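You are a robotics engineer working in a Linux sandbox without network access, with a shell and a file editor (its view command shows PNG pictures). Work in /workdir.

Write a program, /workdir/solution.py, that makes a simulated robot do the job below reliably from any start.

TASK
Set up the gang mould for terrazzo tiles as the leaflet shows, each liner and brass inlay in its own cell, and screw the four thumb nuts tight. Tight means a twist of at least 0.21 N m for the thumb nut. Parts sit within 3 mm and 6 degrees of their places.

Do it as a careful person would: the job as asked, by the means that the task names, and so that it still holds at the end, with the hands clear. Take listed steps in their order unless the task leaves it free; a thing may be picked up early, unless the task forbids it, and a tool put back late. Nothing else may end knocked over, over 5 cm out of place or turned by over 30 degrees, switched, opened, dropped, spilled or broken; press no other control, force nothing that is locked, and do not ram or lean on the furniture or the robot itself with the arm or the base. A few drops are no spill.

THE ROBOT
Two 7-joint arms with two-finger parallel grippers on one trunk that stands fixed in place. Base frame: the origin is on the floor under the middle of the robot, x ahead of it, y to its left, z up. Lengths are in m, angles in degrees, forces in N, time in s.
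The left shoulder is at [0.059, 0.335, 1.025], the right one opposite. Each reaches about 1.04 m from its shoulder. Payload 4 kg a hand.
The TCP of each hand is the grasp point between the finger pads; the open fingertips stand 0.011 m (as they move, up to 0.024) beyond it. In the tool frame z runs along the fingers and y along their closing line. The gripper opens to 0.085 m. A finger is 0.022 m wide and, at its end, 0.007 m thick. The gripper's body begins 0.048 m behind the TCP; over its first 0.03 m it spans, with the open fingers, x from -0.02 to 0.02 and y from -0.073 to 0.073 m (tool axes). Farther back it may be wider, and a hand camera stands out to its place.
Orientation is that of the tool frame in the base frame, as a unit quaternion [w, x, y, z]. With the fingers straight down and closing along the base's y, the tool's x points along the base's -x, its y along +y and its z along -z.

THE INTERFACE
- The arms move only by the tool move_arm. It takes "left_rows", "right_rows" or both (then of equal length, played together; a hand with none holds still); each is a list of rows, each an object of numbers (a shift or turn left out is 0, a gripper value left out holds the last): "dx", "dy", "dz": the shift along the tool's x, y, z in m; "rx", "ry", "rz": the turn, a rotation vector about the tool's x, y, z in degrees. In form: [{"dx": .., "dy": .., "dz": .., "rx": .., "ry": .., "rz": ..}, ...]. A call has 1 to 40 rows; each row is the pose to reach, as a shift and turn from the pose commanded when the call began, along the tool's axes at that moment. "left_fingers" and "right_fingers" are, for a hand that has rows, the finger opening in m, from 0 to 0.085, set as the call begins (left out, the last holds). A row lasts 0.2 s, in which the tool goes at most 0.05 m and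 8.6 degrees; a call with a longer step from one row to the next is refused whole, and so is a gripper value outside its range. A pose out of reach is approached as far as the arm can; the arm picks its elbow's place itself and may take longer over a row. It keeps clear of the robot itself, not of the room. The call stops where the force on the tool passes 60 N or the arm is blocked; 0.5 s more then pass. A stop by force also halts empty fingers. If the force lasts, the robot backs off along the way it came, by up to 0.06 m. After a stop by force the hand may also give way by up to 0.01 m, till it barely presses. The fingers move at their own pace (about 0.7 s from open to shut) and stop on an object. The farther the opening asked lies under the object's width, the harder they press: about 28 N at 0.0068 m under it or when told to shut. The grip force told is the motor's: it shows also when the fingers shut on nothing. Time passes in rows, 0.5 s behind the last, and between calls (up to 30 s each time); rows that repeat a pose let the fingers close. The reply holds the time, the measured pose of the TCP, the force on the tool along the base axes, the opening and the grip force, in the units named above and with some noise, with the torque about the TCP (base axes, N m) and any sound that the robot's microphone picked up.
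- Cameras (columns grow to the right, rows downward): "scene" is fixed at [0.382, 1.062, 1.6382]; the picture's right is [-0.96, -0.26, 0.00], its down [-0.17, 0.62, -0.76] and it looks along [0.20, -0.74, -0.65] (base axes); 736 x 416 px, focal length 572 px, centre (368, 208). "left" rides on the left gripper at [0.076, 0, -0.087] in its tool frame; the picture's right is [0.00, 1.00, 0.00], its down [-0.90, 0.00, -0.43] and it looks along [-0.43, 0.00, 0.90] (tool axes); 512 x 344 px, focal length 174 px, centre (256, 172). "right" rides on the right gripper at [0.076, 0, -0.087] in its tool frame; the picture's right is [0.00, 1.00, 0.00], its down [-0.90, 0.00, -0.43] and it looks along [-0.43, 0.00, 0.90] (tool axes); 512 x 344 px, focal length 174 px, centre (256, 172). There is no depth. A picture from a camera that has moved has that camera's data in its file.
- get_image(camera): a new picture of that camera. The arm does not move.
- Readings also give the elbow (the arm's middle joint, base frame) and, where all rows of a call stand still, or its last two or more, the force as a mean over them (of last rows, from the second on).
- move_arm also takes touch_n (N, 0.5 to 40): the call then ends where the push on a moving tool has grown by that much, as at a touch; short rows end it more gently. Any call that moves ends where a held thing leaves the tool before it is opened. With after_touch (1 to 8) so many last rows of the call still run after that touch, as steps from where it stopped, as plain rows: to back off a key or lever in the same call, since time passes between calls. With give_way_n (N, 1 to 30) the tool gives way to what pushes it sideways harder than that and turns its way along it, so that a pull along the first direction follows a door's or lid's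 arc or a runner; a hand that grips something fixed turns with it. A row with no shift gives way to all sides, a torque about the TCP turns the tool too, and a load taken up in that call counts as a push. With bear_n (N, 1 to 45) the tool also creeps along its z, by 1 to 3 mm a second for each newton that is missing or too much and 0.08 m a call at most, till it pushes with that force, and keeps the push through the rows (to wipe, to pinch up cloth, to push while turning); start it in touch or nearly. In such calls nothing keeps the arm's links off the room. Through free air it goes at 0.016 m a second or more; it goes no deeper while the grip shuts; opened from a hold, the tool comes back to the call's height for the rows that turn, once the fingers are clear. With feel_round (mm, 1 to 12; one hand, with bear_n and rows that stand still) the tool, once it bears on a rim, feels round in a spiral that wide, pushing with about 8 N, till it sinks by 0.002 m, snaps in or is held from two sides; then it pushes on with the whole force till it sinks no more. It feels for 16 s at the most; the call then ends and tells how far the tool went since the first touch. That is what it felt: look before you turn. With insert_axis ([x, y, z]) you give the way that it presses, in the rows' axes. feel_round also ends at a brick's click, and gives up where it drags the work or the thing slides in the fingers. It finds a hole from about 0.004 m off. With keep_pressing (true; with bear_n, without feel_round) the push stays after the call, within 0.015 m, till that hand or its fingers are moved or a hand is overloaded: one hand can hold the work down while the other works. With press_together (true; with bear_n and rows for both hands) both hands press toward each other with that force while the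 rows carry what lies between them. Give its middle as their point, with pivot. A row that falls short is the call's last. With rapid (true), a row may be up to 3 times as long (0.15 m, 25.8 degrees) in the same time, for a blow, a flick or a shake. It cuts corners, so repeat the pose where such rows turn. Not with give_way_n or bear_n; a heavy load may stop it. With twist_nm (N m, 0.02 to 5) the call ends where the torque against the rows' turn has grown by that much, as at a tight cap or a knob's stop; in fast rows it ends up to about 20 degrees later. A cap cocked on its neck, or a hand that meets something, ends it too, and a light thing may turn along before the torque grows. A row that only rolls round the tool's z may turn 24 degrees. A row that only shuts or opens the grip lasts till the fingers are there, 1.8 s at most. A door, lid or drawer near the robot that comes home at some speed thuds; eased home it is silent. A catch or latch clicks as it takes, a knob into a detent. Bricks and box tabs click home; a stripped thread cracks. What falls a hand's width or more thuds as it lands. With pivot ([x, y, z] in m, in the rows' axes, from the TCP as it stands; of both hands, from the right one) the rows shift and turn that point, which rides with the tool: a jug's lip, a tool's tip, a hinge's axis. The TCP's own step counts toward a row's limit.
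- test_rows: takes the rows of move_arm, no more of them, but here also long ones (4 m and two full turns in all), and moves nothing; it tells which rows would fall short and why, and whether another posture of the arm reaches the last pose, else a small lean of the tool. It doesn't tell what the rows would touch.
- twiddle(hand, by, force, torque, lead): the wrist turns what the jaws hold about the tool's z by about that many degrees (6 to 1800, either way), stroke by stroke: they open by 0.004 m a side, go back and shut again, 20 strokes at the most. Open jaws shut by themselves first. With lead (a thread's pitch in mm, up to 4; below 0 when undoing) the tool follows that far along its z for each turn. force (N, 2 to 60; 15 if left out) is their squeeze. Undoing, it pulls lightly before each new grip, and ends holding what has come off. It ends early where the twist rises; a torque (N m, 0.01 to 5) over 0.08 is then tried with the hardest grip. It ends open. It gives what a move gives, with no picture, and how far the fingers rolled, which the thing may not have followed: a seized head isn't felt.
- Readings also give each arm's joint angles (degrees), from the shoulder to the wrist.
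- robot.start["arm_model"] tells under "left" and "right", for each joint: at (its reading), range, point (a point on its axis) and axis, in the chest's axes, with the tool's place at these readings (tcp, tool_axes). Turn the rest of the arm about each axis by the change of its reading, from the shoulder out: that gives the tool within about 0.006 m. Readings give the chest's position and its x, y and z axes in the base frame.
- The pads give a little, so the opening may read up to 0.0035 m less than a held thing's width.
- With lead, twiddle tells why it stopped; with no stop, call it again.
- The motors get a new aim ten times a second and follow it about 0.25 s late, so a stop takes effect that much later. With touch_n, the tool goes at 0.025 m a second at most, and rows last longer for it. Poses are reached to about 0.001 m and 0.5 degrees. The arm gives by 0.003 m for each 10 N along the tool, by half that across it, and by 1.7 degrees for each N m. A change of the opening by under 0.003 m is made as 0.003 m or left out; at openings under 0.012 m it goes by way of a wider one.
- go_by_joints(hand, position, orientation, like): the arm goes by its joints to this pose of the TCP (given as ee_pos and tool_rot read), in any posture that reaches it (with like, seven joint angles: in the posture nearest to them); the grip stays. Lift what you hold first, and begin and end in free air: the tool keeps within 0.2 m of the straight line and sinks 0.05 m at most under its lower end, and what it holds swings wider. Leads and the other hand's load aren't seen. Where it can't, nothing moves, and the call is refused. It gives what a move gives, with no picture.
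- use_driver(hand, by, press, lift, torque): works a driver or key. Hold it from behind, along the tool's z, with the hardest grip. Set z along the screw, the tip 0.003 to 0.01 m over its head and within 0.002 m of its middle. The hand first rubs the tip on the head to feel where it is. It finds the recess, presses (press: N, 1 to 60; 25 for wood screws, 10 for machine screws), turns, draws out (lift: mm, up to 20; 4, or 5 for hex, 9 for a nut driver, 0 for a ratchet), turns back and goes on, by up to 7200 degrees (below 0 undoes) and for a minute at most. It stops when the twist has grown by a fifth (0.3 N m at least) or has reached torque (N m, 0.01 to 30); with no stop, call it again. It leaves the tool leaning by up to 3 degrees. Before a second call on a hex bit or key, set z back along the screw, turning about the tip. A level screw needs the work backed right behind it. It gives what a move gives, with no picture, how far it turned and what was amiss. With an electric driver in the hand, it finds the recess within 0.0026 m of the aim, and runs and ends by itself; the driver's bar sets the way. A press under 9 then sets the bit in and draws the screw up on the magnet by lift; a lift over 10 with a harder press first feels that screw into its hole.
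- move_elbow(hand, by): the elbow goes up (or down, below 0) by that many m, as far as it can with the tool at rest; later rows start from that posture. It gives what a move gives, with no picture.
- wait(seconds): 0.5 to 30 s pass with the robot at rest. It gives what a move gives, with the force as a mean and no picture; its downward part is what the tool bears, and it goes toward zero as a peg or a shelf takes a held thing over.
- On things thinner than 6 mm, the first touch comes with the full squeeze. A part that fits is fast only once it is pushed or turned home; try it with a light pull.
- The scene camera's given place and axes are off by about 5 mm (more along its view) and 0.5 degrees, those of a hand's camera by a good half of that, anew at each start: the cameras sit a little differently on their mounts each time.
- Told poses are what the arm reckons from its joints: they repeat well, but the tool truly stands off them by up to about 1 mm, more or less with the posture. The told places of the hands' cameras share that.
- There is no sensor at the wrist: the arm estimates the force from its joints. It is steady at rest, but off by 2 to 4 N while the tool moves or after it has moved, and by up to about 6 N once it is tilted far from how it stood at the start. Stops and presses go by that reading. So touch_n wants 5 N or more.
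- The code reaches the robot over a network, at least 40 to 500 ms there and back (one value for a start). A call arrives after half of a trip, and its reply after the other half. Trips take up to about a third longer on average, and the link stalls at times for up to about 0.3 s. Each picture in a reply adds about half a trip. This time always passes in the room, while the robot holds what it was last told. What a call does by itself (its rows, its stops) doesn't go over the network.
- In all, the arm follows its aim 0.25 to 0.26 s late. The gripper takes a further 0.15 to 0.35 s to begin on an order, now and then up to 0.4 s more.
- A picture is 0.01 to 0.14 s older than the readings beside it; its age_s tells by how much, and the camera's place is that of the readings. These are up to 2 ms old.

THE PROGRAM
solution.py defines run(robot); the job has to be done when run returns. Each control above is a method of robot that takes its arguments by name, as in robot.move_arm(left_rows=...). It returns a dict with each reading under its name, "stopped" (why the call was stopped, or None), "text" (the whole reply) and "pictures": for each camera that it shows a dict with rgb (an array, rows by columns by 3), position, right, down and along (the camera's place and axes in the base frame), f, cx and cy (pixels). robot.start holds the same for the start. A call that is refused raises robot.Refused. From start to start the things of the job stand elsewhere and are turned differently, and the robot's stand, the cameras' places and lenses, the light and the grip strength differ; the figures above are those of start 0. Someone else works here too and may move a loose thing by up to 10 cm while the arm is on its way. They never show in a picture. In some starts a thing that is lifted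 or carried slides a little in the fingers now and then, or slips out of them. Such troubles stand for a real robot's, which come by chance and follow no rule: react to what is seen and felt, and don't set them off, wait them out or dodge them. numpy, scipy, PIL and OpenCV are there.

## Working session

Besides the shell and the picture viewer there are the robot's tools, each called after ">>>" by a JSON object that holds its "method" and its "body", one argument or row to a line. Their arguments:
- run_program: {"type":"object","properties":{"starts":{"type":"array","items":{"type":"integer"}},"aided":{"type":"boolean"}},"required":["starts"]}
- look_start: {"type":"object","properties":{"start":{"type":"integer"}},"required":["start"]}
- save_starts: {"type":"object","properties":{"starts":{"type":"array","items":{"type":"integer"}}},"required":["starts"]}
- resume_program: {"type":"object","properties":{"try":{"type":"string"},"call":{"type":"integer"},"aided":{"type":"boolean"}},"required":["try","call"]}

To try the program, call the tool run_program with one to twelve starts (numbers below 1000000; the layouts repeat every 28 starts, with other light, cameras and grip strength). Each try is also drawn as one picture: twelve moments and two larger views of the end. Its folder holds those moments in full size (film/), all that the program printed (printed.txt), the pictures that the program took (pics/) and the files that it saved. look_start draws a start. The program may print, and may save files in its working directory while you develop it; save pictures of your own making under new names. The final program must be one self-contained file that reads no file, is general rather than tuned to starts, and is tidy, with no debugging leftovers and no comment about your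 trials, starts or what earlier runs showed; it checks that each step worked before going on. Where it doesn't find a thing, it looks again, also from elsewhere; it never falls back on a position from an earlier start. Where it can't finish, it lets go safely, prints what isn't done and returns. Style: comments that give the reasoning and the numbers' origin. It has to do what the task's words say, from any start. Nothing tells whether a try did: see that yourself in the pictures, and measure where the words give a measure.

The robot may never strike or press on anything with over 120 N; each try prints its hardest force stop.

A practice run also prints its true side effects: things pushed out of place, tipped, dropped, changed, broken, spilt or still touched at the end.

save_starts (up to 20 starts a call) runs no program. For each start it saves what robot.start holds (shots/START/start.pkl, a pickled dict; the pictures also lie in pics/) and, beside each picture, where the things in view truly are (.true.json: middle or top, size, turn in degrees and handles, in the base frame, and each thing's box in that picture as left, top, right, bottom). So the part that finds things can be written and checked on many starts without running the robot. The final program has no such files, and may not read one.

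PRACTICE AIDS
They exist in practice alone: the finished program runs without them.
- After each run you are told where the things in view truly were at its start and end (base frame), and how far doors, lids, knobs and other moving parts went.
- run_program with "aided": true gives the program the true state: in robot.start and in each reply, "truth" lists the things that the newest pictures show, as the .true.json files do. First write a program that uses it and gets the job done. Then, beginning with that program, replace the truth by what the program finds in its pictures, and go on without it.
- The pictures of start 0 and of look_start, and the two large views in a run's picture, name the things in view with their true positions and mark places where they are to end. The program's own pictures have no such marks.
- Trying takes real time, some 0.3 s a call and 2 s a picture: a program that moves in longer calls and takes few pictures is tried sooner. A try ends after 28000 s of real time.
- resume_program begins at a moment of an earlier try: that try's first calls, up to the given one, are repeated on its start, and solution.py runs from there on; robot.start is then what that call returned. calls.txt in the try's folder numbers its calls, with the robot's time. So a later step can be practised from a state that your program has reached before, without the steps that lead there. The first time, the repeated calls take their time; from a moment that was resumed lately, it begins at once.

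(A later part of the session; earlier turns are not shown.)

```bash
cd /workdir && cat src/60_bench.py src/70_job.py dev/rec.py dev/e7.py off.py brief.sh mk.sh
```

```text
# ---------------------------------------------------------------------------
# What lies on the bench
# ---------------------------------------------------------------------------

GROUPS = [[BASE], [SIDES], [STRAPS], *([kind] for kind in LINERS.values()), [DIVIDERS],
          list(INLAYS.values()), [NUTS]]   # kinds of one colour and size are looked for together


class Bench:
    """The things that have been found, and the leaflet's seats."""

    def __init__(self):
        self.things, self.steps = [], leaflet()
        self.seats = [seat for step in self.steps for seat in step]

    def all_of(self, *kinds):
        return [thing for thing in self.things if thing.kind in kinds]

    def missing(self, kinds):
        return [kind for kind in kinds for _ in range(kind.count - len(self.all_of(kind)))]

    def loose(self, kind):
        return [thing for thing in self.all_of(kind) if all(seat.thing is not thing for seat in self.seats)]

    @property
    def base(self):
        return self.all_of(BASE)[0]

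    def room(self, without=None):
        return Room([thing for thing in self.things if thing is not without])

    def around(self, pose, without=None):
        """The parts that may hide one at this pose from a camera."""
        return [(thing.kind.shape, thing.pose) for thing in self.things
                if thing is not without and thing.kind.colour != "wood"
                and np.linalg.norm(thing.middle - pose[:3, 3]) < 0.1 + thing.kind.size[0] / 2]

    def find(self, kinds, views, area=BENCH):
        """Look in the pictures for the parts of these kinds that are not yet known."""
        missing, finds = self.missing(kinds), []
        if missing:
            taken = [(thing.kind, thing.pose) for thing in self.things if thing.kind.colour != "wood"]
            for guess in guesses(missing[0], views, area, len(missing) + 2, taken):
                finds += [(*identify(kind, guess, views, self.around(guess)), kind)
                          for kind in dict.fromkeys(missing)]
        for score, pose, kind in sorted(finds, key=lambda entry: -entry[0]):
            parts = Room([thing for thing in self.things if thing.kind.colour != "wood"])
            twice = (parts.gaps(apply(pose, kind.body)) < 0).mean() > 0.15
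            if score > FOUND and self.missing([kind]) and not twice:
                self.things.append(Thing(kind, pose))
                note("found", kind.name, score, pose)

    def find_boards(self, views):
        for board, kinds in ((RACK, [STRAPS, SIDES]), (LINER_TRAY, LINERS.values()), (TRAY, [DIVIDERS])):
            load = np.array([thing.middle for thing in self.all_of(*kinds)])
            if len(load):
                self.things.append(Thing(board, find_board(board, load, views)))

    def move_mould(self, pose):
        """Give the base a new pose; what has been built on it goes along."""
        change = pose @ inv(self.base.pose)
        for thing in [self.base] + [seat.thing for seat in self.seats if seat.thing]:
            thing.pose = change @ thing.pose

    def place_of(self, seat):
        return (seat.on.thing if seat.on else self.base).pose @ seat.local


# ---------------------------------------------------------------------------
# The job
# ---------------------------------------------------------------------------

SAFE = TABLE + 0.074   # nothing on the bench is as high: the mould with its nuts comes to 62 mm


class Trouble(Exception):
    """A step did not go as it should."""


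def note(*words):
    pass


class Job:
    def __init__(self, robot):
        self.robot, self.readings = robot, dict(robot.start)
        self.arms = {hand: Arm(robot, hand, self.readings) for hand in HANDS}
        self.bench = Bench()

    # -- Getting about ------------------------------------------------------

    def aloft(self, tool, load=(), level=SAFE):
        """A tool pose, raised till the hand and its load (points in its frame) clear everything."""
        points = np.r_[hand_points(0), hand_points(85), np.reshape(load, (-1, 3))]
        return raised(tool, max(level - apply(tool, points)[:, 2].min(), 0.0))

    def travel(self, arm, goal, load=(), fingers=None):
        """Up, across and down to the goal."""
        start, end = (within_reach(arm.hand, self.aloft(tool, load)) for tool in (arm.aim, goal))
        across = [self.aloft(pose, load, SAFE - 0.003) for pose in path(arm.hand, start, end)]
        # The elbow drifts sideways over many moves, and the wrist's joints with it.
        askew = np.abs(arm.joints - posture(arm.hand, arm.aim)[1]).max() > 25
        if not len(load) and (askew or not passable(arm.hand, [start] + across)):
            self.check(arm.move(start, raised(start, 0.05)))
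            if arm.swing(raised(end, 0.05)):
                return self.check(arm.move(end, goal, fingers=fingers))
        rise = path(arm.hand, arm.aim, start, 0.02)
        if fingers is not None:
            self.check(arm.play(rise))
            rise = []
        self.check(arm.play(rise + across + path(arm.hand, end, goal, 0.02) + [goal], fingers))

    def check(self, stopped):
        if stopped:
            raise Trouble(stopped)

    def park(self, arm):
        """Out of the other arm's way and clear of the bench."""
        place = tool_pose((0.5, 0.52 * SIGN[arm.hand], 0.95), 150 * SIGN[arm.hand])
        if apart(arm.aim, place)[0] > 0.02:
            self.travel(arm, place)

    def use(self, hand):
        self.park(self.arms[HANDS[hand == "left"]])
        return self.arms[hand]

    # -- Looking ------------------------------------------------------------

    def survey(self):
        """Each hand looks along its half of the bench, in pictures that overlap by half."""
        for hand, arm in self.arms.items():
            arm.swing(tool_pose((0.55, 0.55 * SIGN[hand], 0.95), 90 * SIGN[hand]))
        views = []
        for hand, arm in self.arms.items():
            own = []
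            for y in np.arange(0.6, -0.01, -0.12):
                self.travel(arm, tool_pose((0.67, y * SIGN[hand], 0.873), 90 * SIGN[hand]), fingers=OPEN)
                own.append(arm.look())
            self.park(arm)
            arm.lens.learn_wood(own[1:])
            fit_mount(own)
            views += own
        for kinds in GROUPS:
            self.bench.find(kinds, views)
        self.bench.find_boards(views)

    def refit(self, thing, view):
        """Fit a resting part anew; returns the merit of the fit."""
        kind, others = thing.kind, self.bench.around(thing.pose, thing)
        start = sweep(kind, thing.pose, [0.0], [view], others)[1]
        fit = fit_shape(kind.shape, start, [view], leeway(kind, start), others, (3, 2, 1.5))
        score = merit(kind, fit, [view])
        note("refit", kind.name, score, inv(thing.pose) @ fit.pose)
        if score > FOUND:
            thing.pose = fit.pose
        return score

    def refit_base(self, view, held=None):
        base = self.bench.base
        others = self.bench.around(base.pose, base)
        start = sweep(BASE, flat(*base.pose[:2, 3], TABLE, yaw_of(base.pose)), [0.0], [view], others)[1]
        fit = fit_shape(BASE.shape, start, [view], spread(3, 3, 1, 0.15, 0.15, 2), others, (4, 3, 2, 1.5))
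        note("base", fit.support, fit.length, inv(base.pose) @ fit.pose)
        self.bench.move_mould(fit.pose)

    def refit_held(self, thing, view, grip):
        """The grip as the picture shows it: the pads fix three ways of the part, three are free."""
        fit = fit_shape(thing.kind.shape, view.tool @ inv(grip), [view],
                        spread(2, 0.3, 1.5, 0.3, 2, 0.4), (), (5, 3, 2, 1.5), grip)
        thing.pose = fit.pose
        note("held", fit.support, fit.length, inv(grip) @ inv(fit.pose) @ view.tool)
        return inv(fit.pose) @ view.tool

    # -- Step 1: the base ---------------------------------------------------

    def slide_base(self):
        """Both hands take the two near studs and slide the base to where they reach all of it."""
        base = self.bench.base
        goal = working_place(base.pose, self.bench.room(base))
        note("slide", base.pose, goal)
        studs = np.array([(x, y, STUD_TOP - 16) for x, y in STUDS]) * MM
        near = studs[np.argsort(apply(base.pose, studs)[:, 0])[:2]]
        near = near[np.argsort(-apply(base.pose, near)[:, 1])]
        grips = {}
        for (hand, arm), stud in zip(self.arms.items(), near):
            # Cameras and wrists outward, so that the hands have room side by side.
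            twist = wrap(yaw_of(base.pose), 180) - 180 * (wrap(yaw_of(base.pose), 180) * SIGN[hand] > 0) * SIGN[hand]
            options = [tool_pose(apply(base.pose, stud), twist, lean * Y) @ shift(z=-tip_ahead(0.0))
                       for lean in range(0, -26, -5)]
            grips[hand] = next((inv(base.pose) @ tool for tool in options if all(
                np.isfinite(strain(hand, pose @ inv(base.pose) @ tool, 0.04)) for pose in (base.pose, goal))),
                inv(base.pose) @ options[-1])
        for hand, arm in self.arms.items():
            self.travel(arm, self.aloft(base.pose @ grips[hand]), fingers=0.03)
            self.refit_base(arm.look())
            self.check(arm.move(base.pose @ grips[hand], pace=0.005, touch_n=10))
        count = int(apart(base.pose, goal)[0] / 0.003 + apart(base.pose, goal)[1]) + 1
        step = to_step(inv(base.pose) @ goal)
        self.together({hand: [base.pose @ grips[hand]] for hand in HANDS}, 0.0)
        self.together({hand: [base.pose @ from_step(step * min(i / count, 1)) @ grips[hand]
                              for i in range(1, count + 3)] for hand in HANDS})
        self.together({hand: [goal @ grips[hand]] for hand in HANDS}, 0.03)
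        self.bench.move_mould(goal)
        for arm in self.arms.values():
            self.check(arm.move(self.aloft(arm.aim), pace=0.02))
        self.refit_base(self.arms["left"].look())

    def together(self, poses, fingers=None):
        options = {hand + "_rows": self.arms[hand].rows(poses[hand]) for hand in HANDS}
        if fingers is not None:
            options.update({hand + "_fingers": fingers for hand in HANDS})
        stopped = self.arms["left"].note(self.robot.move_arm(**options))
        for hand, arm in self.arms.items():
            arm.aim = arm.pose if stopped else poses[hand][-1]
        return stopped

    # -- Picking and placing ------------------------------------------------

    def take(self, thing, carry):
        arm = self.use(carry.hand)
        opening = min(carry.width + 2 * carry.take_play, OPEN)
        way = way_in(thing.pose)
        above = lambda tool: shift(*way / way[2] * (self.aloft(tool)[2, 3] - tool[2, 3])) @ tool
        self.travel(arm, within_reach(arm.hand, above(thing.pose @ carry.grip)), fingers=OPEN)
        self.refit(thing, arm.look())
        tool = thing.pose @ carry.grip
        self.check(arm.move(within_reach(arm.hand, above(tool)), shift(*way * 0.045) @ tool, fingers=opening))
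        self.check(arm.move(tool, pace=0.005, touch_n=10))
        grip = inv(thing.pose) @ arm.pose
        arm.play([arm.aim], 0.0, free=False)
        state(arm, "gripped")
        if not -0.004 < arm.opening - carry.width < 0.002:
            raise Trouble("the fingers did not close on the " + thing.kind.name)
        # Closing centres the part between the pads and squares it to them.
        slip = to_step(inv(carry.grip) @ grip) * (1, 0, 1, 0, 1, 0)
        return arm, carry.grip @ from_step(slip)

    def release(self, arm, carry):
        arm.play([arm.aim], carry.width + 2 * min(carry.leave_play, 0.004), free=False)
        self.check(arm.move(within_reach(arm.hand, self.aloft(arm.aim)), pace=0.015))

    def set_down(self, arm, thing, grip, carry):
        load = apply(inv(grip), thing.kind.corners)
        self.travel(arm, self.aloft(carry.target @ grip, load), load)
        grip = self.refit_held(thing, arm.look(), grip)
        tool = carry.target @ grip
        self.check(arm.move(raised(tool, 0.005), pace=0.005, touch_n=10))
        arm.move(raised(tool, -0.002), pace=0.001, touch_n=6)
        state(arm, "set down")
        thing.pose = carry.target
        self.release(arm, carry)

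    def bring(self, seat):
        """Fetch the best-placed part for a seat; returns with it held just above its entry."""
        bench = self.bench
        while True:
            targets = alike(seat.kind, bench.place_of(seat))
            plans = [(*plan_carry(thing, targets, seat.entry + 0.005, bench.room(thing), bench.base.pose), thing)
                     for thing in bench.loose(seat.kind)]
            carry, direct, cost, thing = min(plans, key=lambda plan: plan[2])
            note("plan", seat.name, carry.hand, direct, carry.cost, twist_and_lean(carry.grip)[1][1], carry.width * 1000,
                 carry.take_play * 1000, carry.leave_play * 1000)
            arm, grip = self.take(thing, carry)
            if direct:
                return arm, thing, grip, carry
            self.set_down(arm, thing, grip, carry)

    def fill(self, seat):
        arm, thing, grip, carry = self.bring(seat)
        bench, load = self.bench, apply(inv(grip), thing.kind.corners)
        turned = inv(bench.place_of(seat)) @ carry.target
        self.travel(arm, raised(carry.target, max(seat.entry + 0.005, 0.02)) @ grip, load)
        view = arm.look()
        grip = self.refit_held(thing, view, grip)
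        self.refit_base(view)
        if seat.on:
            self.refit(seat.on.thing, view)
        tool = bench.place_of(seat) @ turned @ grip
        if not self.insert(arm, seat, tool):
            raise Trouble("x")
        thing.pose, seat.thing = arm.pose @ inv(grip), thing
        self.release(arm, carry)
        self.refit(thing, arm.look())
        note("seated", inv(bench.place_of(seat) @ turned) @ thing.pose)

    def insert(self, arm, seat, tool):
        arm.move(raised(tool, seat.entry + 0.003), pace=0.004)
        state(arm, "above")
        stopped = arm.move(raised(tool, seat.entry - 0.005), pace=0.001, touch_n=6)
        state(arm, "entry %.1f" % ((arm.pose[2, 3] - tool[2, 3]) * 1000))
        if stopped:
            arm.play([arm.aim] * 3, bear_n=8, feel_round=4, insert_axis=(-arm.aim[2, :3]).tolist())
            print([l for l in self.readings["text"].split("\n") if "touch" in l or "felt" in l])
            state(arm, "felt %.1f" % ((arm.pose[2, 3] - tool[2, 3]) * 1000))
            tool = shift(*(arm.pose[:2, 3] - tool[:2, 3])) @ tool
        arm.move(raised(tool, -0.002), pace=0.002, touch_n=8)
        state(arm, "bottom %.1f" % ((arm.pose[2, 3] - tool[2, 3]) * 1000))
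        return abs(arm.pose[2, 3] - tool[2, 3]) < 0.004


import pickle, time, os
class Spy:
    """counts calls, logs pictures"""
    def __init__(s,robot): s.r=robot; s.start=robot.start; s.Refused=robot.Refused; s.n=0; s.last=None
    def __getattr__(s,k):
        f=getattr(s.r,k)
        def g(**kw):
            s.n+=1
            try: s.last=f(**kw)
            except s.Refused as e: print('REFUSED',k,e); raise
            return s.last
        return g
_look=Arm.look
TAG=['']; JOB=[]
def look(self,tag=None):
    pic=self.robot.get_image(camera=self.hand)
    picture=pic["pictures"][self.hand]
    small={k:v for k,v in picture.items() if k!='rgb'}; small['png']=cv2.imencode('.png',np.ascontiguousarray(picture['rgb']))[1]
    with open('log.pkl','ab') as f: pickle.dump(dict(things=[(t.kind.name,t.pose) for t in JOB[0].bench.things] if JOB else [],tag=tag or TAG[0],cam=self.hand,pic=small,mount=self.lens.mount.copy(),wood=self.lens.wood,opening=self.opening,truth=pic.get('truth'),t=self.readings['time_s'],J=self.joints,aim=self.aim,n=getattr(self.robot,'n',0)),f)
    return View(picture, self.lens, self.opening)
Arm.look=look
np.set_printoptions(suppress=True,linewidth=200)
def pp(T): return f"[{T[0,3]*1000:.1f} {T[1,3]*1000:.1f} {T[2,3]*1000:.1f}] yaw {yaw_of(T):.1f} tilt {tilt_of(T):.1f}"
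def ps(T):
    s=to_step(T); return str(np.round(np.r_[s[:3]*1000,s[3:]/DEG],2))
def state(a,tag=''):
    e=to_step(a.pose@inv(a.aim)); print(tag,a.hand[0],np.round(a.pose[:3,3]*1000,1),'e',np.round((a.pose[:3,3]-a.aim[:3,3])*1000,1),np.round(e[3:]/DEG,2),'F',np.round(a.force,1),'Tq',a.readings[a.hand+'_ft_torque'],'w',round(a.opening*1000,1),a.readings[a.hand+'_gripper_force'],'t',a.readings['time_s'],(a.readings['stopped'] or '')[:70].replace('stopped in row','').replace('the force on the tool changed by as much as was','TOUCH'),[v for k,v in a.readings.items() if 'sound' in k or 'hear' in k] or '')
def note(*w):
    print(' ',*[(pp(x) if np.linalg.norm(x[:3,3])>.2 else ps(x)) if isinstance(x,np.ndarray) and x.shape==(4,4) else (round(float(x),2) if isinstance(x,(float,np.floating)) else x) for x in w])
ALLK={k.name:k for k in [BASE,SIDES,STRAPS,DIVIDERS,NUTS,TRAY,LINER_TRAY,RACK,*LINERS.values(),*INLAYS.values()]}
def dump(job,name):
    b=job.bench
    d=dict(things=[(t.kind.name,t.pose) for t in b.things],seats=[b.things.index(s.thing) if s.thing else None for s in b.seats],
           arms={h:(a.aim,a.doubt,a.lens.mount,a.lens.wood) for h,a in job.arms.items()},readings={k:v for k,v in job.readings.items() if k not in('pictures','truth')},n=job.robot.n)
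    pickle.dump(d,open(f'ck_{name}.pkl','wb')); print('== checkpoint',name,'call',job.robot.n,'t',job.readings['time_s'],'cpu',round(time.process_time()))
def restore(job,f):
    d=pickle.load(open(f,'rb')); b=job.bench
    b.things=[Thing(ALLK[n],p) for n,p in d['things']]
    for s,i in zip(b.seats,d['seats']): s.thing=None if i is None else b.things[i]
    for h,a in job.arms.items(): a.aim,a.doubt,a.lens.mount,a.lens.wood=d['arms'][h]
    job.readings.update(d['readings']); job.robot.n=d['n']
def devjob(robot,f=None):
    r=Spy(robot); st=r.start
    if f: r.start=dict(pickle.load(open(f,'rb'))['readings'])
    job=Job(r); JOB.append(job)
    if f: restore(job,f)
    return job
def run(robot):
    job=devjob(robot,'/workdir/runs/012_start0/ck_1.pkl')
    try:
        for i,seat in list(enumerate(job.bench.seats))[2:16]:
            job.fill(seat); dump(job,i)
    except Trouble as e: print(e)
    print('\n'*40)
import pickle,glob,sys
def lib(files=None):
    g={}
    for f in sorted(glob.glob('/workdir/src/*.py')):
        exec(compile(open(f).read(),f,'exec'),g)
    return g
globals().update(lib())
from mont import mont
def toolpose(st,h):
    q=st[h+'_tool_rot']; T=shift(*st[h+'_ee_pos']); T[:3,:3]=Rotation.from_quat([q[1],q[2],q[3],q[0]]).as_matrix(); return T
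def oldview(l,mount=np.eye(4)):
    h=l['cam']; return View(l['pic'],mount,toolpose(l['state'],h),l['state'][h+'_gripper_width'])
def draw(view,things,fx=3,others=(),crop=None,hand=False,pad=15):
    im=cv2.resize(np.ascontiguousarray(view.rgb[...,::-1]),None,fx=fx,fy=fx,interpolation=cv2.INTER_CUBIC)
    allp=[]
    for i,(sh,po) in enumerate(things):
        s=view.edges_of(sh,po,[t for j,t in enumerate(things) if j!=i]+list(others))
        if not len(s): continue
        px=view.project(apply(po,s[:,:3])); allp.append(px)
        for u in (px+.5)*fx-.5: cv2.circle(im,(int(round(u[0]*16)),int(round(u[1]*16))),8 if fx<4 else 14,(255,0,255),-1,cv2.LINE_AA,4)
    if hand:
        for so in hand_shape(view.opening).in_view:
            px=view.project(apply(view.tool,so.corners)); hull=cv2.convexHull(np.clip((px+.5)*fx-.5,-5e3,5e3).astype(np.int32))
            cv2.polylines(im,[hull],True,(0,255,0),1)
    if crop and allp:
        a=np.vstack(allp); lo=np.maximum(a.min(0)-pad,0)*fx; hi=(a.max(0)+pad)*fx
        im=im[int(lo[1]):int(hi[1]),int(lo[0]):int(hi[0])]
    return im
def pp(T): 
    return f"[{T[0,3]*1000:.2f} {T[1,3]*1000:.2f} {T[2,3]*1000:.2f}] yaw {yaw_of(T):.2f} tilt {tilt_of(T):.2f}"
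def ps(T):
    s=to_step(T); return str(np.round(np.r_[s[:3]*1000,s[3:]/DEG],2))
def dimfit(make,d0,poses,viewsets,loose,others=(),mountfree=False,mount=np.eye(4),iters=(4,3,2,2,2),sig=2.0):
    """make(dims)->Shape with constant sample count is not guaranteed, so use per-iteration numeric derivative via nearest sample index"""
    from scipy.optimize import least_squares
    names=list(d0); d=np.array([d0[k] for k in names],float); dinit=d.copy(); poses=list(poses); exp=list(poses)
    for reach in iters:
        sh=make(dict(zip(names,d))); D=[]
        for k in range(len(d)):
            for e in (1e-3,-1e-3):
                dd=d.copy(); dd[k]+=e; s2=make(dict(zip(names,dd)))
                if len(s2.samples)==len(sh.samples): break
            D.append((s2.samples[:,:3]-sh.samples[:,:3])/e)
        D=np.stack(D,-1)
        sh.samples=np.c_[sh.samples,np.arange(len(sh.samples))]
        n=len(d)+6*len(poses)+6; A=np.zeros((n,n)); b=np.zeros(n); tot=0;L=0;sq=0
        for i,(po,views) in enumerate(zip(poses,viewsets)):
            sl=slice(len(d)+6*i,len(d)+6*i+6); A[sl,sl]+=np.diag(loose**-2.); b[sl]-=to_step(inv(exp[i])@po)/loose**2
            for v in views:
                s=v.edges_of(sh,po,others)
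                if not len(s): continue
                m=Matches(v,s,po,reach); pts,miss,w=m.errors(po,reach*0.35); g=m.gradient(pts)
                J=np.zeros((len(s),n)); J[:,:len(d)]=np.einsum('ni,nik->nk',g@po[:3,:3],D[s[:,14].astype(int)])
                J[:,sl]=lever(pts,g,po)
                if mountfree: J[:,-6:]=-lever(pts,g,v.camera)
                A+=J.T@(J*w[:,None]); b-=J.T@(miss*w); tot+=w.sum(); L+=m.length.sum(); sq+=(w*miss**2).sum()
        pm=spread(3,3,3,.4,.4,.4)**-2.; A[-6:,-6:]+=np.diag(pm)
        if mountfree: b[-6:]-=pm*to_step(mount)
        A[:len(d),:len(d)]+=np.eye(len(d))/sig**2; b[:len(d)]-=(d-dinit)/sig**2
        x=np.linalg.solve(A,b); d+=x[:len(d)]
        for i in range(len(poses)): poses[i]=poses[i]@from_step(x[len(d)+6*i:len(d)+6*i+6])
        if mountfree:
            mount=mount@from_step(x[-6:])
            for vs in viewsets:
                for v in vs: v.lens.mount=mount
    sd=np.sqrt(np.diag(np.linalg.inv(A)))[:len(d)]
    print(' '.join(f'{k}={v:.2f}({s:.2f})' for k,v,s in zip(names,d,sd)),'| support %.2f rms %.2f'%(tot/L,np.sqrt(sq/tot)))
    return dict(zip(names,d)),poses,mount
def logview(l,lens=None):
    if lens is None: lens=Lens(); lens.mount=l['mount']; lens.wood=l.get('wood')
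    v=View(l['pic'],lens,l['opening']); v.tag=l['tag']; v.cam=l['cam']; return v
def loadlog(n): return pickle.load(open(glob.glob(f'/workdir/runs/{n:03d}_*/log.pkl')[0],'rb'))

SURV={int(f.split('start')[1].split('/')[0]):f for f in sorted(glob.glob('/workdir/runs/00[89]_*/log.pkl'))}
def surv(s): return pickle.load(open(SURV[s],'rb'))

def survviews(s):
    le={h:Lens() for h in HANDS}; V=[logview(l,le[l['cam']]) for l in surv(s)]
    for h in HANDS: le[h].learn_wood([v for v in V if v.cam==h and v.tag=='survey'])
    for h in HANDS: fit_mount([v for v in V if v.cam==h and v.tag=='survey'])
    return V

def readlog(path):
    L=[]
    with open(path,'rb') as f:
        while True:
            try: l=pickle.load(f)
            except EOFError: return L
            if isinstance(l,list): return l
            if 'pic' in l: l['pic']['rgb']=cv2.imdecode(l['pic']['png'],1)
            L.append(l)
np.set_printoptions(suppress=True,linewidth=200)
SURV.pop(8); SURV.pop(24)
for f in sorted(glob.glob('/workdir/runs/0[1-9]*_start*/log.pkl')+glob.glob('/workdir/runs/[1-9]*_start*/log.pkl')):
    s=int(f.split('start')[1].split('/')[0])
    if 'resume' not in f and s not in SURV: SURV[s]=f
def surv(s): return [l for l in readlog(SURV[s])[:16] if l['tag'] in ('survey','cal')]
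ALLK={k.name:k for k in [BASE,SIDES,STRAPS,DIVIDERS,NUTS,TRAY,LINER_TRAY,RACK,*LINERS.values(),*INLAYS.values()]}
def rlog(n): return readlog(glob.glob(f'/workdir/runs/{n}*/log.pkl')[0])
def world(l,boards=False): return [(ALLK[n].shape,p) for n,p in l['things'] if boards or ALLK[n].colour!='wood']
# condensed view of a printed.txt
sed -E 's/ Tq \[[^]]*\]//; s/ e \[[^]]*\] \[[^]]*\]//; s/ \(.* hand\)//; s/the force on the tool changed.*/TOUCH/; s/ +/ /g; s/ t [0-9.]+//' "$1" | grep -v '^ *$' | cut -c1-140
cd /workdir; cat src/*.py dev/rec.py "$@" > solution.py; python3 -c "import ast;ast.parse(open('solution.py').read())"
```

View /workdir/start0/pics/000_scene.png

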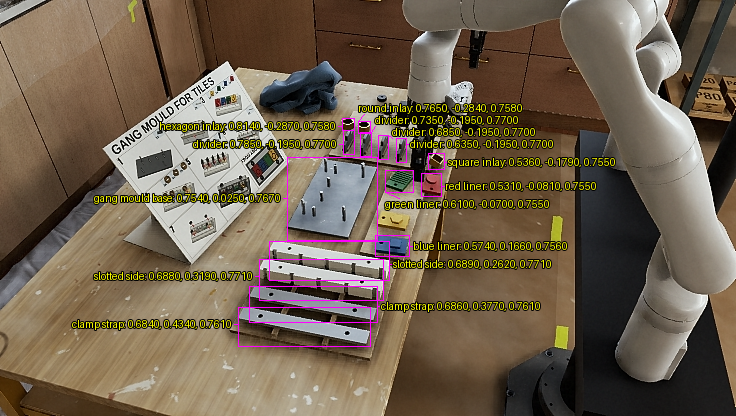

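```bash
cd /workdir && ls runs runs/013_start0 runs/013_start0/film pics v && bash brief.sh runs/013_start0/printed.txt | tail -60 && cat shots/0/pics/*scene.true.json | head -c 3000
```

```text
pics:

runs:
002_start1
004_start0
005_start0
006_start0
007_start0
008_start0
008_start1
008_start2
008_start3
009_start11
009_start13
009_start14
009_start19
009_start22
009_start24
009_start7
009_start8
010_start24
010_start8
011_start0
012_start0
013_start0

runs/013_start0:
calls.txt
ck_10.pkl
ck_11.pkl
ck_12.pkl
ck_13.pkl
ck_2.pkl
ck_3.pkl
ck_4.pkl
ck_5.pkl
ck_6.pkl
ck_7.pkl
ck_8.pkl
ck_9.pkl
film
film.png
log.pkl
pics
printed.txt
solution.py

runs/013_start0/film:
00_108s.png
01_138s.png
02_157s.png
03_187s.png
04_225s.png
05_266s.png
06_298s.png
07_357s.png
08_420s.png
09_498s.png
10_558s.png
11_636s.png

v:
a.png
g0.png
g1.png
g2.png
g3.png
== checkpoint 9 call 221 cpu 7
 plan divider 2 left True 1.42 20.0 33.0 6.0 6.0
 refit divider 0.44 [-1.79 -0.03 -1.04 0.01 -0. -0.14]
gripped l [ 630.1 -195.2 803.7] F [1.2 0.3 0.5] w 34.0 27.7 
 held 0.5 240.13 [ 0.82 0.06 -0.53 -0.07 -1.1 0.07]
 base 0.5 254.55 [ 0.19 -0.34 1.04 -0.02 0.03 0.13]
above l [719.9 103.3 838.6] F [-1.3 0. -0.7] w 34.0 27.8 
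entry 23.0 l [720. 103.5 830.5] F [-1.4 -0.3 1.7] w 34.0 27.4 
bottom -1.7 l [720.4 104. 805.8] F [-0.9 0.7 2.5] w 34.0 27.7 
 refit divider 0.33 [-0.69 1.83 0.41 0. 0. -4.37]
 seated [-0.22 2.28 -1.31 0.11 -0.26 -4.39]
== checkpoint 10 call 235 cpu 7
 plan divider 3 right True 1.09 15.0 7.8 6.0 6.0
 refit divider 0.51 [0.44 0.14 1.02 0. 0. 0.34]
gripped r [ 685.1 -196.9 806.4] F [-0.7 -1.6 0.4] w 8.0 27.5 
 held 0.67 110.52 [-0.59 -0.13 0.22 0.07 0.97 -0.04]
 base 0.61 608.69 [-1.41 0.82 -0.81 0.01 0.12 -0.33]
above r [717.8 42.6 838.1] F [ 0.1 -0.2 2.1] w 8.0 28.0 
entry 23.5 r [717.9 42.6 830.4] F [-0.2 -0.9 2.3] w 8.0 28.1 
bottom 1.8 r [717.9 42.9 808.7] F [-0.1 -1.9 6.9] w 8.0 28.0 
 refit divider 0.7 [-0.83 0.07 0.07 0. -0. 0.16]
 seated [-0.71 0.37 1.84 0.29 -0.13 0.14]
== checkpoint 11 call 252 cpu 8
 plan divider 4 right True 0.83 10.0 7.8 6.0 6.0
 refit divider 0.51 [-0.56 0.42 -0.42 0. -0. 0.41]
gripped r [ 735.1 -196.9 804.2] F [-0. -1.9 0.1] w 8.0 27.8 
 held 0.64 124.91 [-0.63 0.11 -0.51 -0.03 0.85 -0.01]
 base 0.59 684.11 [-0.33 0.25 0.77 0.14 -0.12 0.26]
above r [720.8 -14.6 839.6] F [-0.6 -1.8 -0.7] w 8.0 27.9 
entry 22.7 r [720.2 -15.4 830.5] F [-0.1 -2. 0.8] w 8.0 27.7 
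bottom -1.0 r [720.5 -14.5 806.8] F [-0.2 -2.8 2.4] w 8.0 28.1 
 refit divider 0.66 [-0.09 -0.48 -0.57 0. 0. 0.01]
 seated [-0.1 0.04 -1.62 0.07 0.23 -0.05]
== checkpoint 12 call 266 cpu 8
 plan divider 5 right True 0.84 10.0 33.0 6.0 6.0
 refit divider 0.33 [-1.24 -0.2 -0.43 -0. 0. -0.12]
gripped r [ 782.8 -194.5 802.5] F [ 0.3 -2. 0.6] w 34.0 28.6 
 held 0.51 245.44 [ 0.78 -0.01 1.02 -0.01 -0.58 0.02]
 base 0.66 171.34 [-0.92 -0.55 -1.47 -0.13 0.08 -0.02]
above r [724.3 -73.8 834. ] F [ 0.4 -2.2 -0.6] w 34.0 27.8 
entry 23.6 r [724.7 -73.6 827.1] F [ 0. -2. -0.4] w 34.0 27.4 
bottom 0.9 r [724.8 -73.8 804.4] F [-1.9 -2.2 4.3] w 34.0 27.9 
 refit divider 0.22 [ 0.12 4.7 -0.07 -0. -0. 0.58]
 seated [-0.07 5.1 0.84 0.25 -0.07 0.79]
== checkpoint 13 call 280 cpu 9
Traceback (most recent call last):
 File "solution.py", line 1632, in run
 job.fill(seat); dump(job,i)
 ~~~~~~~~^^^^^^
 File "solution.py", line 1549, in fill
 arm, thing, grip, carry = self.bring(seat)
 ~~~~~~~~~~^^^^^^
 File "solution.py", line 1541, in bring
 note("plan", seat.name, carry.hand, direct, carry.cost, twist_and_lean(carry.grip)[1][1], carry.width * 1000,
 ^^^^^^^^^^
AttributeError: 'NoneType' object has no attribute 'hand'
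{"time_s": 0.0, "things": [{"name": "gang mould base", "centre": [0.754, 0.025, 0.767], "size": [0.28, 0.15, 0.055], "yaw": -89.0, "tilt": 0, "foot_top_z": [0.74, 0.795], "box": [287, 157, 377, 240]}, {"name": "slotted side", "centre": [0.689, 0.262, 0.771], "size": [0.256, 0.03, 0.028], "yaw": 2.0, "tilt": 0, "foot_top_z": [0.757, 0.785], "box": [269, 241, 389, 280]}, {"name": "clamp strap", "centre": [0.684, 0.434, 0.761], "size": [0.256, 0.03, 0.008], "yaw": 2.0, "tilt": 0, "foot_top_z": [0.757, 0.765], "box": [238, 307, 370, 346]}, {"name": "slotted side", "centre": [0.688, 0.319, 0.771], "size": [0.256, 0.03, 0.028], "yaw": 2.0, "tilt": 0, "foot_top_z": [0.757, 0.785], "box": [259, 259, 383, 300]}, {"name": "clamp strap", "centre": [0.686, 0.377, 0.761], "size": [0.256, 0.03, 0.008], "yaw": 2.0, "tilt": 0, "foot_top_z": [0.757, 0.765], "box": [249, 286, 377, 322]}, {"name": "divider", "centre": [0.585, -0.195, 0.77], "size": [0.079, 0.008, 0.041], "yaw": -90.0, "tilt": 0, "foot_top_z": [0.749, 0.79]}, {"name": "divider", "centre": [0.635, -0.195, 0.77], "size": [0.079, 0.008, 0.041], "yaw": -90.0, "tilt": 0, "foot_top_z": [0.749, 0.79], "box": [396, 138, 406, 162]}, {"name": "divider", "centre": [0.685, -0.195, 0.77], "size": [0.079, 0.008, 0.041], "yaw": -90.0, "tilt": 0, "foot_top_z": [0.749, 0.79], "box": [378, 135, 388, 159]}, {"name": "divider", "centre": [0.735, -0.195, 0.77], "size": [0.079, 0.008, 0.041], "yaw": -90.0, "tilt": 0, "foot_top_z": [0.749, 0.79], "box": [360, 132, 371, 156]}, {"name": "divider", "centre": [0.785, -0.195, 0.77], "size": [0.079, 0.008, 0.041], "yaw": -90.0, "tilt": 0, "foot_top_z": [0.749, 0.79], "box": [343, 130, 354, 154]}, {"name": "round inlay", "centre": [0.765, -0.284, 0.758], "size": [0.033, 0.033, 0.019], "yaw": -90.0, "tilt":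 0, "foot_top_z": [0.749, 0.768], "box": [358, 121, 370, 133]}, {"name": "red liner", "centre": [0.531, -0.081, 0.755], "size": [0.048, 0.068, 0.015], "yaw": 14.0, "tilt": 13, "foot_top_z": [0.74, 0.769], "box": [421, 173, 441, 196]}, {"name": "square inlay", "centre": [0.536, -0.179, 0.755], "size": [0.03, 0.03, 0.019], "yaw": -13.0, "tilt": 22, "foot_top_z": [0.74, 0.771], "box": [428, 153, 444, 169]}, {"name": "blue liner", "centre": [0.574, 0.166, 0.756], "size": [0.048, 0.068, 0.015], "yaw": -86.0, "tilt": 0, "foot_top_z": [0.749, 0.764], "box": [375, 235, 409, 256]}, {"name": "green liner", "centre": [0.61, -0.07, 0.755], "size": [0.048, 0.068, 0.012], "yaw": -14.0, "tilt": 0, "foot_top_z": [0.749, 0.761], "box": [385, 170, 413, 192]}, {"name": "hexagon inlay", "centre": [0.814, -0.287, 0.758], "size": [0.032, 0.037, 0.019], "yaw": -91.0, "tilt": 0, "foot_top_z": [0.749, 0.768], "box": [342, 118, 354, 130]}]}
```

View /workdir/runs/013_start0/film.png

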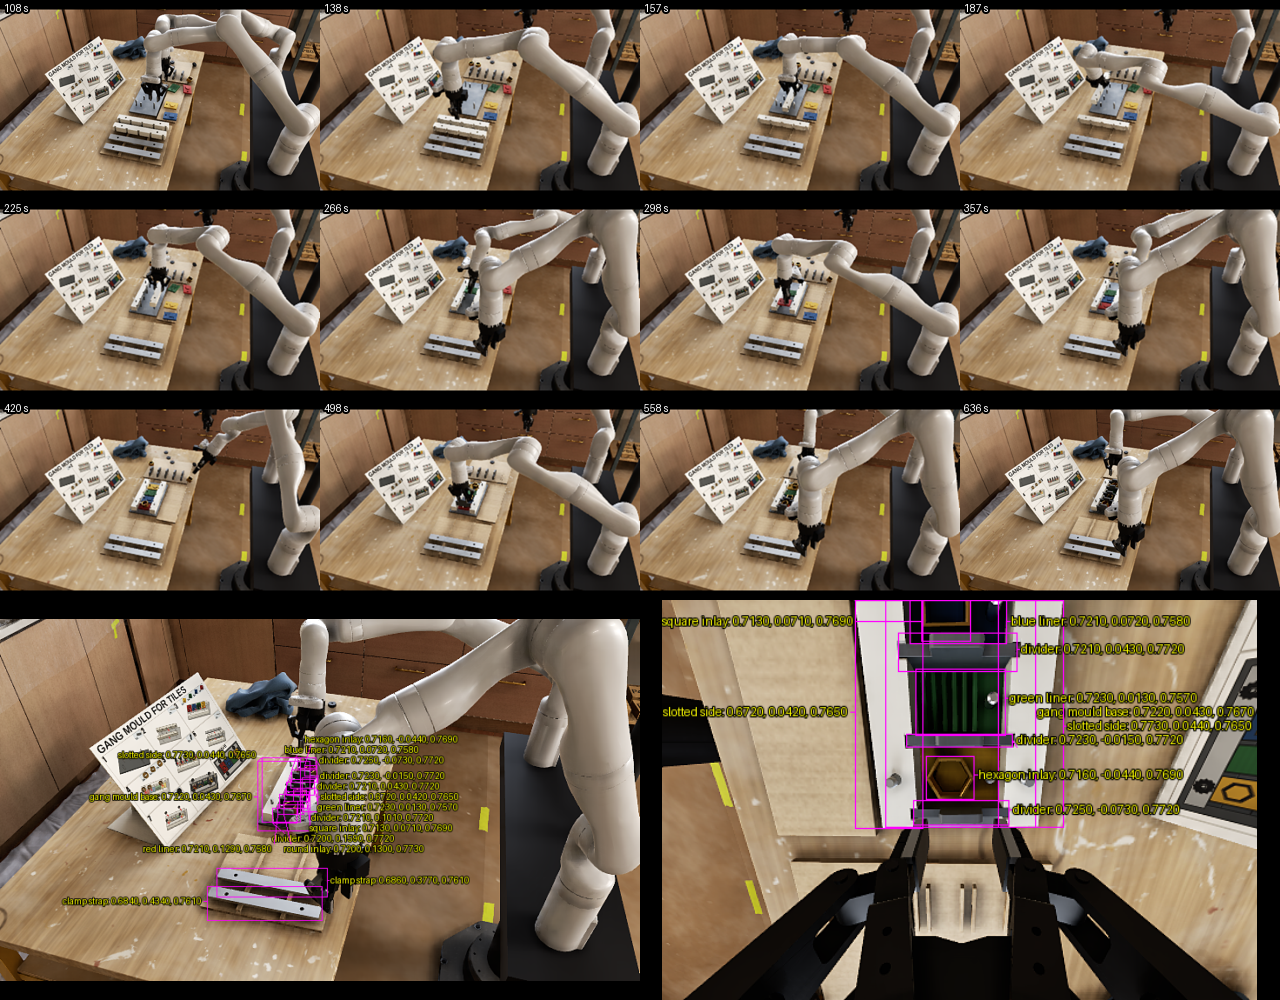

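```bash
cd /workdir && bash brief.sh runs/013_start0/printed.txt | head -100; cat t13.py t17.py t18.py truth.py mont.py
```

```text
 plan green liner right True 1.31 10.0 48.3 6.0 6.0
 refit green liner 0.59 [-0.33 1.67 -3.37 -0. -0. 0.15]
gripped r [609.7 -72.1 772.4] F [-2. -1. 2.5] w 48.4 27.8 
 held 0.52 1394.2 [ 0.16 0.15 -0.72 -0.01 1.36 0.27]
 base 0.54 877.27 [-0.85 0.75 0.09 0.06 0.01 -0.17]
above r [719.5 13.4 804.5] F [-1. -1.6 1.5] w 48.4 27.8 
entry 20.4 r [720.2 13.7 796.7] F [-1. 0.3 0.7] w 48.4 27.8 
bottom -0.9 r [720.1 13.8 775.4] F [-2.2 -0.4 2.5] w 48.4 27.5 
 refit green liner 0.54 [ 0.86 0.91 -0.07 -0. 0. 0.51]
 seated [ 0.54 0.71 -0.98 -0.06 0.08 0.49]
== checkpoint 2 call 117 cpu 1
 plan red liner left True 1.26 -0.0 29.3 6.0 4.0
 refit red liner 0.46 [-4.09 -0.66 -2.83 -1.31 1.23 0.97]
gripped l [526.4 -88.3 782.7] F [-1.3 1.1 1.5] w 28.1 27.5 
 held 0.52 391.65 [ 0.51 0.56 -1. -0.49 -0.08 -0.2 ]
 base 0.45 630.46 [ 0.85 -1.96 0.83 -0.01 -0.26 -0.6 ]
above l [713.7 129.1 815.4] F [ 1.8 -0.8 1.1] w 28.1 28.1 
entry 20.3 l [713.5 129.3 806.7] F [ 0. -0.2 1.7] w 28.1 28.0 
bottom 0.5 l [713.7 129.5 786.9] F [-2.2 0.3 8.1] w 28.1 28.0 
 refit red liner 0.48 [ 0.82 -1.84 0.84 0. 0.01 0.87]
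 seated [ 0.8 -1.5 1.36 0.09 -0.18 0.77]
== checkpoint 3 call 132 cpu 2
 plan blue liner left True 1.21 -0.0 25.7 6.0 6.0
 refit blue liner 0.58 [-0.7 1.12 -0.38 0. -0. -0.09]
gripped l [568.6 165.1 782.5] F [-0.4 1.2 2.2] w 24.8 28.6 
 held 0.61 395.57 [ 0.19 -0.1 0.37 0.06 -0.87 -0.19]
 base 0.5 937.89 [-0.32 1.69 -0.2 -0.04 0.43 0.58]
above l [716.4 71.7 813. ] F [ 0.1 -0.8 0.3] w 24.8 27.9 
entry 21.0 l [716.4 71.6 805.6] F [-0.2 0.3 2.1] w 24.8 27.9 
bottom 0.6 l [716.4 71. 785.2] F [ 0.4 -1.2 5.3] w 24.8 28.0 
 refit blue liner 0.52 [-0.66 1.02 1.15 -0. -0. 0.24]
 seated [-0.45 1.57 1.78 0.46 -0.15 0.24]
== checkpoint 4 call 147 cpu 3
 plan yellow liner right True 1.34 5.0 27.6 6.0 6.0
 refit yellow liner 0.63 [-1.31 0.56 -1. -0. -0. 0.06]
gripped r [583.6 84.3 783.6] F [-2. -2.5 1.3] w 26.8 28.2 
 held 0.69 389.55 [ 0.47 -0.01 0.49 -0.02 -0.51 -0.04]
 base 0.56 865.77 [-0.64 0.33 -0.19 0.04 -0.4 0.07]
above r [718.3 -44. 814. ] F [-1.3 -0.9 -0.5] w 26.8 27.3 
entry 20.1 r [718. -44.1 805.9] F [-1. -0.5 -0.8] w 26.8 28.0 
bottom -0.2 r [718.6 -43.6 785.6] F [-3.4 -1.7 3.4] w 26.8 27.6 
 refit yellow liner 0.58 [ 0.44 0.4 -0.18 0. 0. 0.11]
 seated [-0.26 1.03 -0.33 0.15 0.16 0.18]
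== checkpoint 5 call 162 cpu 3
 plan round inlay right True 1.2 20.0 33.79 6.0 6.0
 refit round inlay 0.62 [-0.28 -1.27 -0.26 -0. -0. -0. ]
gripped r [ 760.4 -286.4 777.3] F [-1.3 -2. 1.6] w 33.2 27.5 
 held 0.41 209.74 [-0.11 0.13 -1.03 -0.01 4.03 0.01]
 base 0.62 554.37 [-0.21 -0.31 -0.11 0.02 0.39 0.19]
 refit red liner 0.49 [ 0.03 3.88 -1.07 -0. 0. -0.55]
above r [711.1 127.3 801.1] F [-2. -1.4 1.2] w 33.2 27.8 
entry 3.4 r [712.3 127.7 794.9] F [-1.2 -2.4 4.6] w 33.2 27.4 
bottom 3.1 r [713. 128.3 794.6] F [-1.7 -2.8 8.1] w 33.2 27.6 
 refit round inlay 0.68 [ 2.92 0.99 -1.9 0. 0. -0. ]
 seated [ 4.07 1.95 1.29 0.07 -0.36 0.03]
== checkpoint 6 call 176 cpu 4
 plan square inlay left True 0.54 5.0 30.5 6.0 6.0
 refit square inlay 0.52 [-1.22 0.68 0.84 3.72 -0.27 -1.22]
gripped l [ 528. -179. 773.5] F [0.5 2.5 1. ] w 30.4 27.6 
 held 0.61 189.97 [-0.23 -0.03 0.51 0.07 -1.89 -0.14]
 base 0.52 905.68 [ 0.67 0.12 0.21 -0.1 0.03 -0.26]
 refit blue liner 0.54 [ 0.45 -4.04 -1.36 0. 0. 1.22]
above l [713.2 70.8 798. ] F [ 0.8 -0.3 1.3] w 30.4 27.6 
entry 1.0 l [712.4 70.9 790.5] F [ 0.8 -0.7 1.7] w 30.4 27.9 
bottom -0.3 l [712.6 71. 789.2] F [-0.2 -0.2 4.7] w 30.4 28.2 
 refit square inlay 0.38 [-0.65 0.15 -0.48 0. -0. -0.33]
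 seated [-0.62 0.35 -0.76 0.02 -0.14 -0.48]
== checkpoint 7 call 191 cpu 5
 plan hexagon inlay right True 0.71 10.0 32.3 6.0 6.0
 refit hexagon inlay 0.56 [-1.04 -0.69 -0.71 0. 0. 1.68]
gripped r [ 811.7 -287.7 776. ] F [-1.3 -1.3 0.4] w 32.4 27.5 
 held 0.66 211.58 [ 0.49 0.12 -0.16 -0.04 -1.01 -0.06]
 base 0.59 882.88 [-0.48 0.31 0.22 0.29 -0.52 0.3 ]
 refit yellow liner 0.47 [ 0.01 -1.9 -0.04 -0. -0. -0.39]
above r [715.8 -43.9 798.5] F [-0.4 -1.2 -0.6] w 32.4 27.9 
entry 1.6 r [715.8 -43.6 791.9] F [-1.2 -0.8 -0.6] w 32.4 28.1 
bottom 1.5 r [715.9 -43.5 791.8] F [-3.4 -0.7 4.8] w 32.4 27.9 
 refit hexagon inlay 0.51 [-1.26 -0.45 -2.17 0. -0. 0.07]
 seated [-1.05 0.21 -0.68 0.11 0.01 0.1 ]
== checkpoint 8 call 206 cpu 5
 plan divider 1 left True 0.97 10.0 33.0 6.0 6.0
 refit divider 0.44 [-1.85 0.43 -0.88 -0. -0. 0.28]
gripped l [ 582.4 -195.9 802.7] F [ 1.2 -0.2 3.4] w 34.0 27.6 
 held 0.49 299.17 [ 0.44 0.06 -0.57 0.05 -0.84 -0.25]
 base 0.57 205.11 [ 1.17 -1.02 -0.97 -0.21 0.24 -0.1 ]
above l [719.8 160.5 836.3] F [ 0.5 -0.9 -0.4] w 34.0 28.1 
entry 22.6 l [719.9 160. 828. ] F [-1.4 -0.8 1.5] w 34.0 27.6 
bottom -0.8 l [719.8 160.1 804.6] F [-0.3 -0.1 2.6] w 34.0 27.8 
 refit divider 0.37 [-0.76 -1.74 1.13 0. 0. -0.55]
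 seated [-0.37 -1.5 0.3 0.04 -0.11 -0.57]
== checkpoint 9 call 221 cpu 7
 plan divider 2 left True 1.42 20.0 33.0 6.0 6.0
 refit divider 0.44 [-1.79 -0.03 -1.04 0.01 -0. -0.14]
gripped l [ 630.1 -195.2 803.7] F [1.2 0.3 0.5] w 34.0 27.7 
 held 0.5 240.13 [ 0.82 0.06 -0.53 -0.07 -1.1 0.07]
 base 0.5 254.55 [ 0.19 -0.34 1.04 -0.02 0.03 0.13]
above l [719.9 103.3 838.6] F [-1.3 0. -0.7] w 34.0 27.8 
entry 23.0 l [720. 103.5 830.5] F [-1.4 -0.3 1.7] w 34.0 27.4 
bottom -1.7 l [720.4 104. 805.8] F [-0.9 0.7 2.5] w 34.0 27.7 
 refit divider 0.33 [-0.69 1.83 0.41 0. 0. -4.37]
from off import *
from truth import truth
KN={'gang mould base':BASE,'slotted side':SIDES,'clamp strap':STRAPS,'divider':DIVIDERS,**{k.name:k for k in LINERS.values()},**{k.name:k for k in INLAYS.values()}}
E={}
for s in [0,1,2,3,7,11,13,14,19,22]:
    V=survviews(s); T=truth(s)
    things=[]
    for t in T:
        k=KN.get(t['name'])
        if k is None or t['tilt']: continue
        things.append((k,flat(*t['centre'],t['yaw'])@shift(*-k.middle),t))
    for k,p,t in things:
        oth=[(a.shape,q) for a,q,_ in things if q is not p and np.linalg.norm(q[:3,3]-p[:3,3])<.15]
        for h in HANDS:
            vs=[v for v in V if v.cam==h and v.tag=='survey' and np.linalg.norm(v.eye[:2]-p[:2,3])<0.16]
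            if len(vs)<2: continue
            f=fit_shape(k.shape,p,vs,spread(3,3,3,.05,.05,3),oth,(3,2,1.5))
            if f.support>.3 and f.length>150: E.setdefault((k.name,h),[]).append(np.r_[(f.pose[:3,3]-p[:3,3])*1e3,wrap(yaw_of(f.pose)-yaw_of(p)),f.pose[2,3]*1e3,s])
for k in sorted(E):
    A=np.array(E[k]); print(k,len(A),A[:,:5].mean(0).round(2),A[:,:5].std(0).round(2))
for h in HANDS:
    A=np.vstack([E[k] for k in E if k[1]==h])
    for s in sorted(set(A[:,5])): B=A[A[:,5]==s]; print(h[0],int(s),np.median(B[:,:4],0).round(2),end=' ; ')
    print()
from off import *
from truth import truth
import time
KN={'gang mould base':BASE,'slotted side':SIDES,'clamp strap':STRAPS,'divider':DIVIDERS,'thumb nut':NUTS,**{k.name:k for k in LINERS.values()},**{k.name:k for k in INLAYS.values()}}
t0=time.time(); print({k.name:len(grasps_of(k).tools) for k in KN.values() if k is not BASE},time.time()-t0,len(hand_points(30)))
for s in map(int,sys.argv[1:]):
    T=truth(s); t0=time.time()
    things=[Thing(KN[t['name']],flat(*t['centre'],t['yaw'])@shift(*-KN[t['name']].middle)) for t in T if t['name'] in KN and not t['tilt']]
    L=lambda n: np.array([t['centre'] for t in T if n in t['name']])
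    y0=L('divider')[:,1].mean()+.195
    things+=[Thing(RACK,flat(L('strap')[:,0].mean(),y0+.35,TABLE,0)),Thing(LINER_TRAY,flat(.59,y0+.045,TABLE,0)),Thing(TRAY,flat(.685,y0-.26,TABLE,0))]
    base=[t for t in things if t.kind is BASE][0]; base.pose[2,3]=TABLE
    w=working_place(base.pose,Room([t for t in things if t is not base])); print(s,'y0 %.2f'%y0,pp(base.pose),'->',pp(w),round(time.time()-t0,1)); base.pose=w
    used=[]
    for step in leaflet()[:5]:
        out=[]
        while any(se.thing is None for se in step):
            se=[x for x in step if x.thing is None]; se=max(se,key=lambda x:(w@x.local)[0,3]) if se[0].kind is SIDES else se[0]
            ref=w if se.on is None else w@se.on.local
            C=[t for t in things if t.kind is se.kind and t not in used]
            if not C: se.thing=1; continue
            P=[(plan_carry(t,alike(se.kind,ref@se.local),se.entry+.005,Room([o for o in things if o is not t]),w),t) for t in C]
            (c,direct,cost),t=min(P,key=lambda e:e[0][2])
            if c is None: out.append('NONE'); se.thing=t; used.append(t); t.pose=ref@se.local; continue
            tw,le=twist_and_lean(c.grip)
            out.append(f"{c.hand[0]}{'' if direct else '*'}{le[1]:.0f} w{c.width*1000:.0f} p{c.leave_play*1000:.0f} c{c.cost:.1f}"); t.pose=c.target
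            if direct: se.thing=t; used.append(t)
        print('   ',step[0].kind.name[:5],' | '.join(out),'%.0fs'%(time.time()-t0))
from off import *
L=rlog('012'); print([(i,l['n']) for i,l in enumerate(L)])
v=logview(L[4]); b=L[5]['things'][0][1]
side=[p for n,p in L[4]['things'] if n=='slotted side']; side=min(side,key=lambda p:abs(p[1,3]-.04))
grip=inv(side)@L[3]['aim']
T=flat(.7716,.0413,.74+.06,91)
T=sweep(SIDES,T,[-.002,0,.002],[v],())[1]; f=fit_shape(SIDES.shape,T,[v],spread(2,2,2,.3,2,1)); print(pp(f.pose),f.support,pp(b))
im=draw(v,[(BASE.shape,b),(SIDES.shape,f.pose)],fx=5)
cv2.imwrite('v/a.png',im[100:1400,1050:1950])
import json,glob
def truth(s):
    T={}
    for f in glob.glob(f'/workdir/shots/{s}/pics/*.true.json'):
        for t in json.load(open(f))['things']:
            T[(t['name'],tuple(t['centre']))]=t
    return [t for k,t in sorted(T.items())]
import pickle,cv2,numpy as np,sys
def mont(ims,cols,out,fx=1):
    ims=[cv2.resize(i,None,fx=fx,fy=fx,interpolation=cv2.INTER_CUBIC) for i in ims]
    H=max(i.shape[0] for i in ims);W=max(i.shape[1] for i in ims)
    ims=[cv2.copyMakeBorder(i,0,H-i.shape[0],0,W-i.shape[1],cv2.BORDER_CONSTANT) for i in ims]
    while len(ims)%cols: ims.append(ims[0]*0)
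    cv2.imwrite(out,np.vstack([np.hstack(ims[i:i+cols]) for i in range(0,len(ims),cols)]))
```

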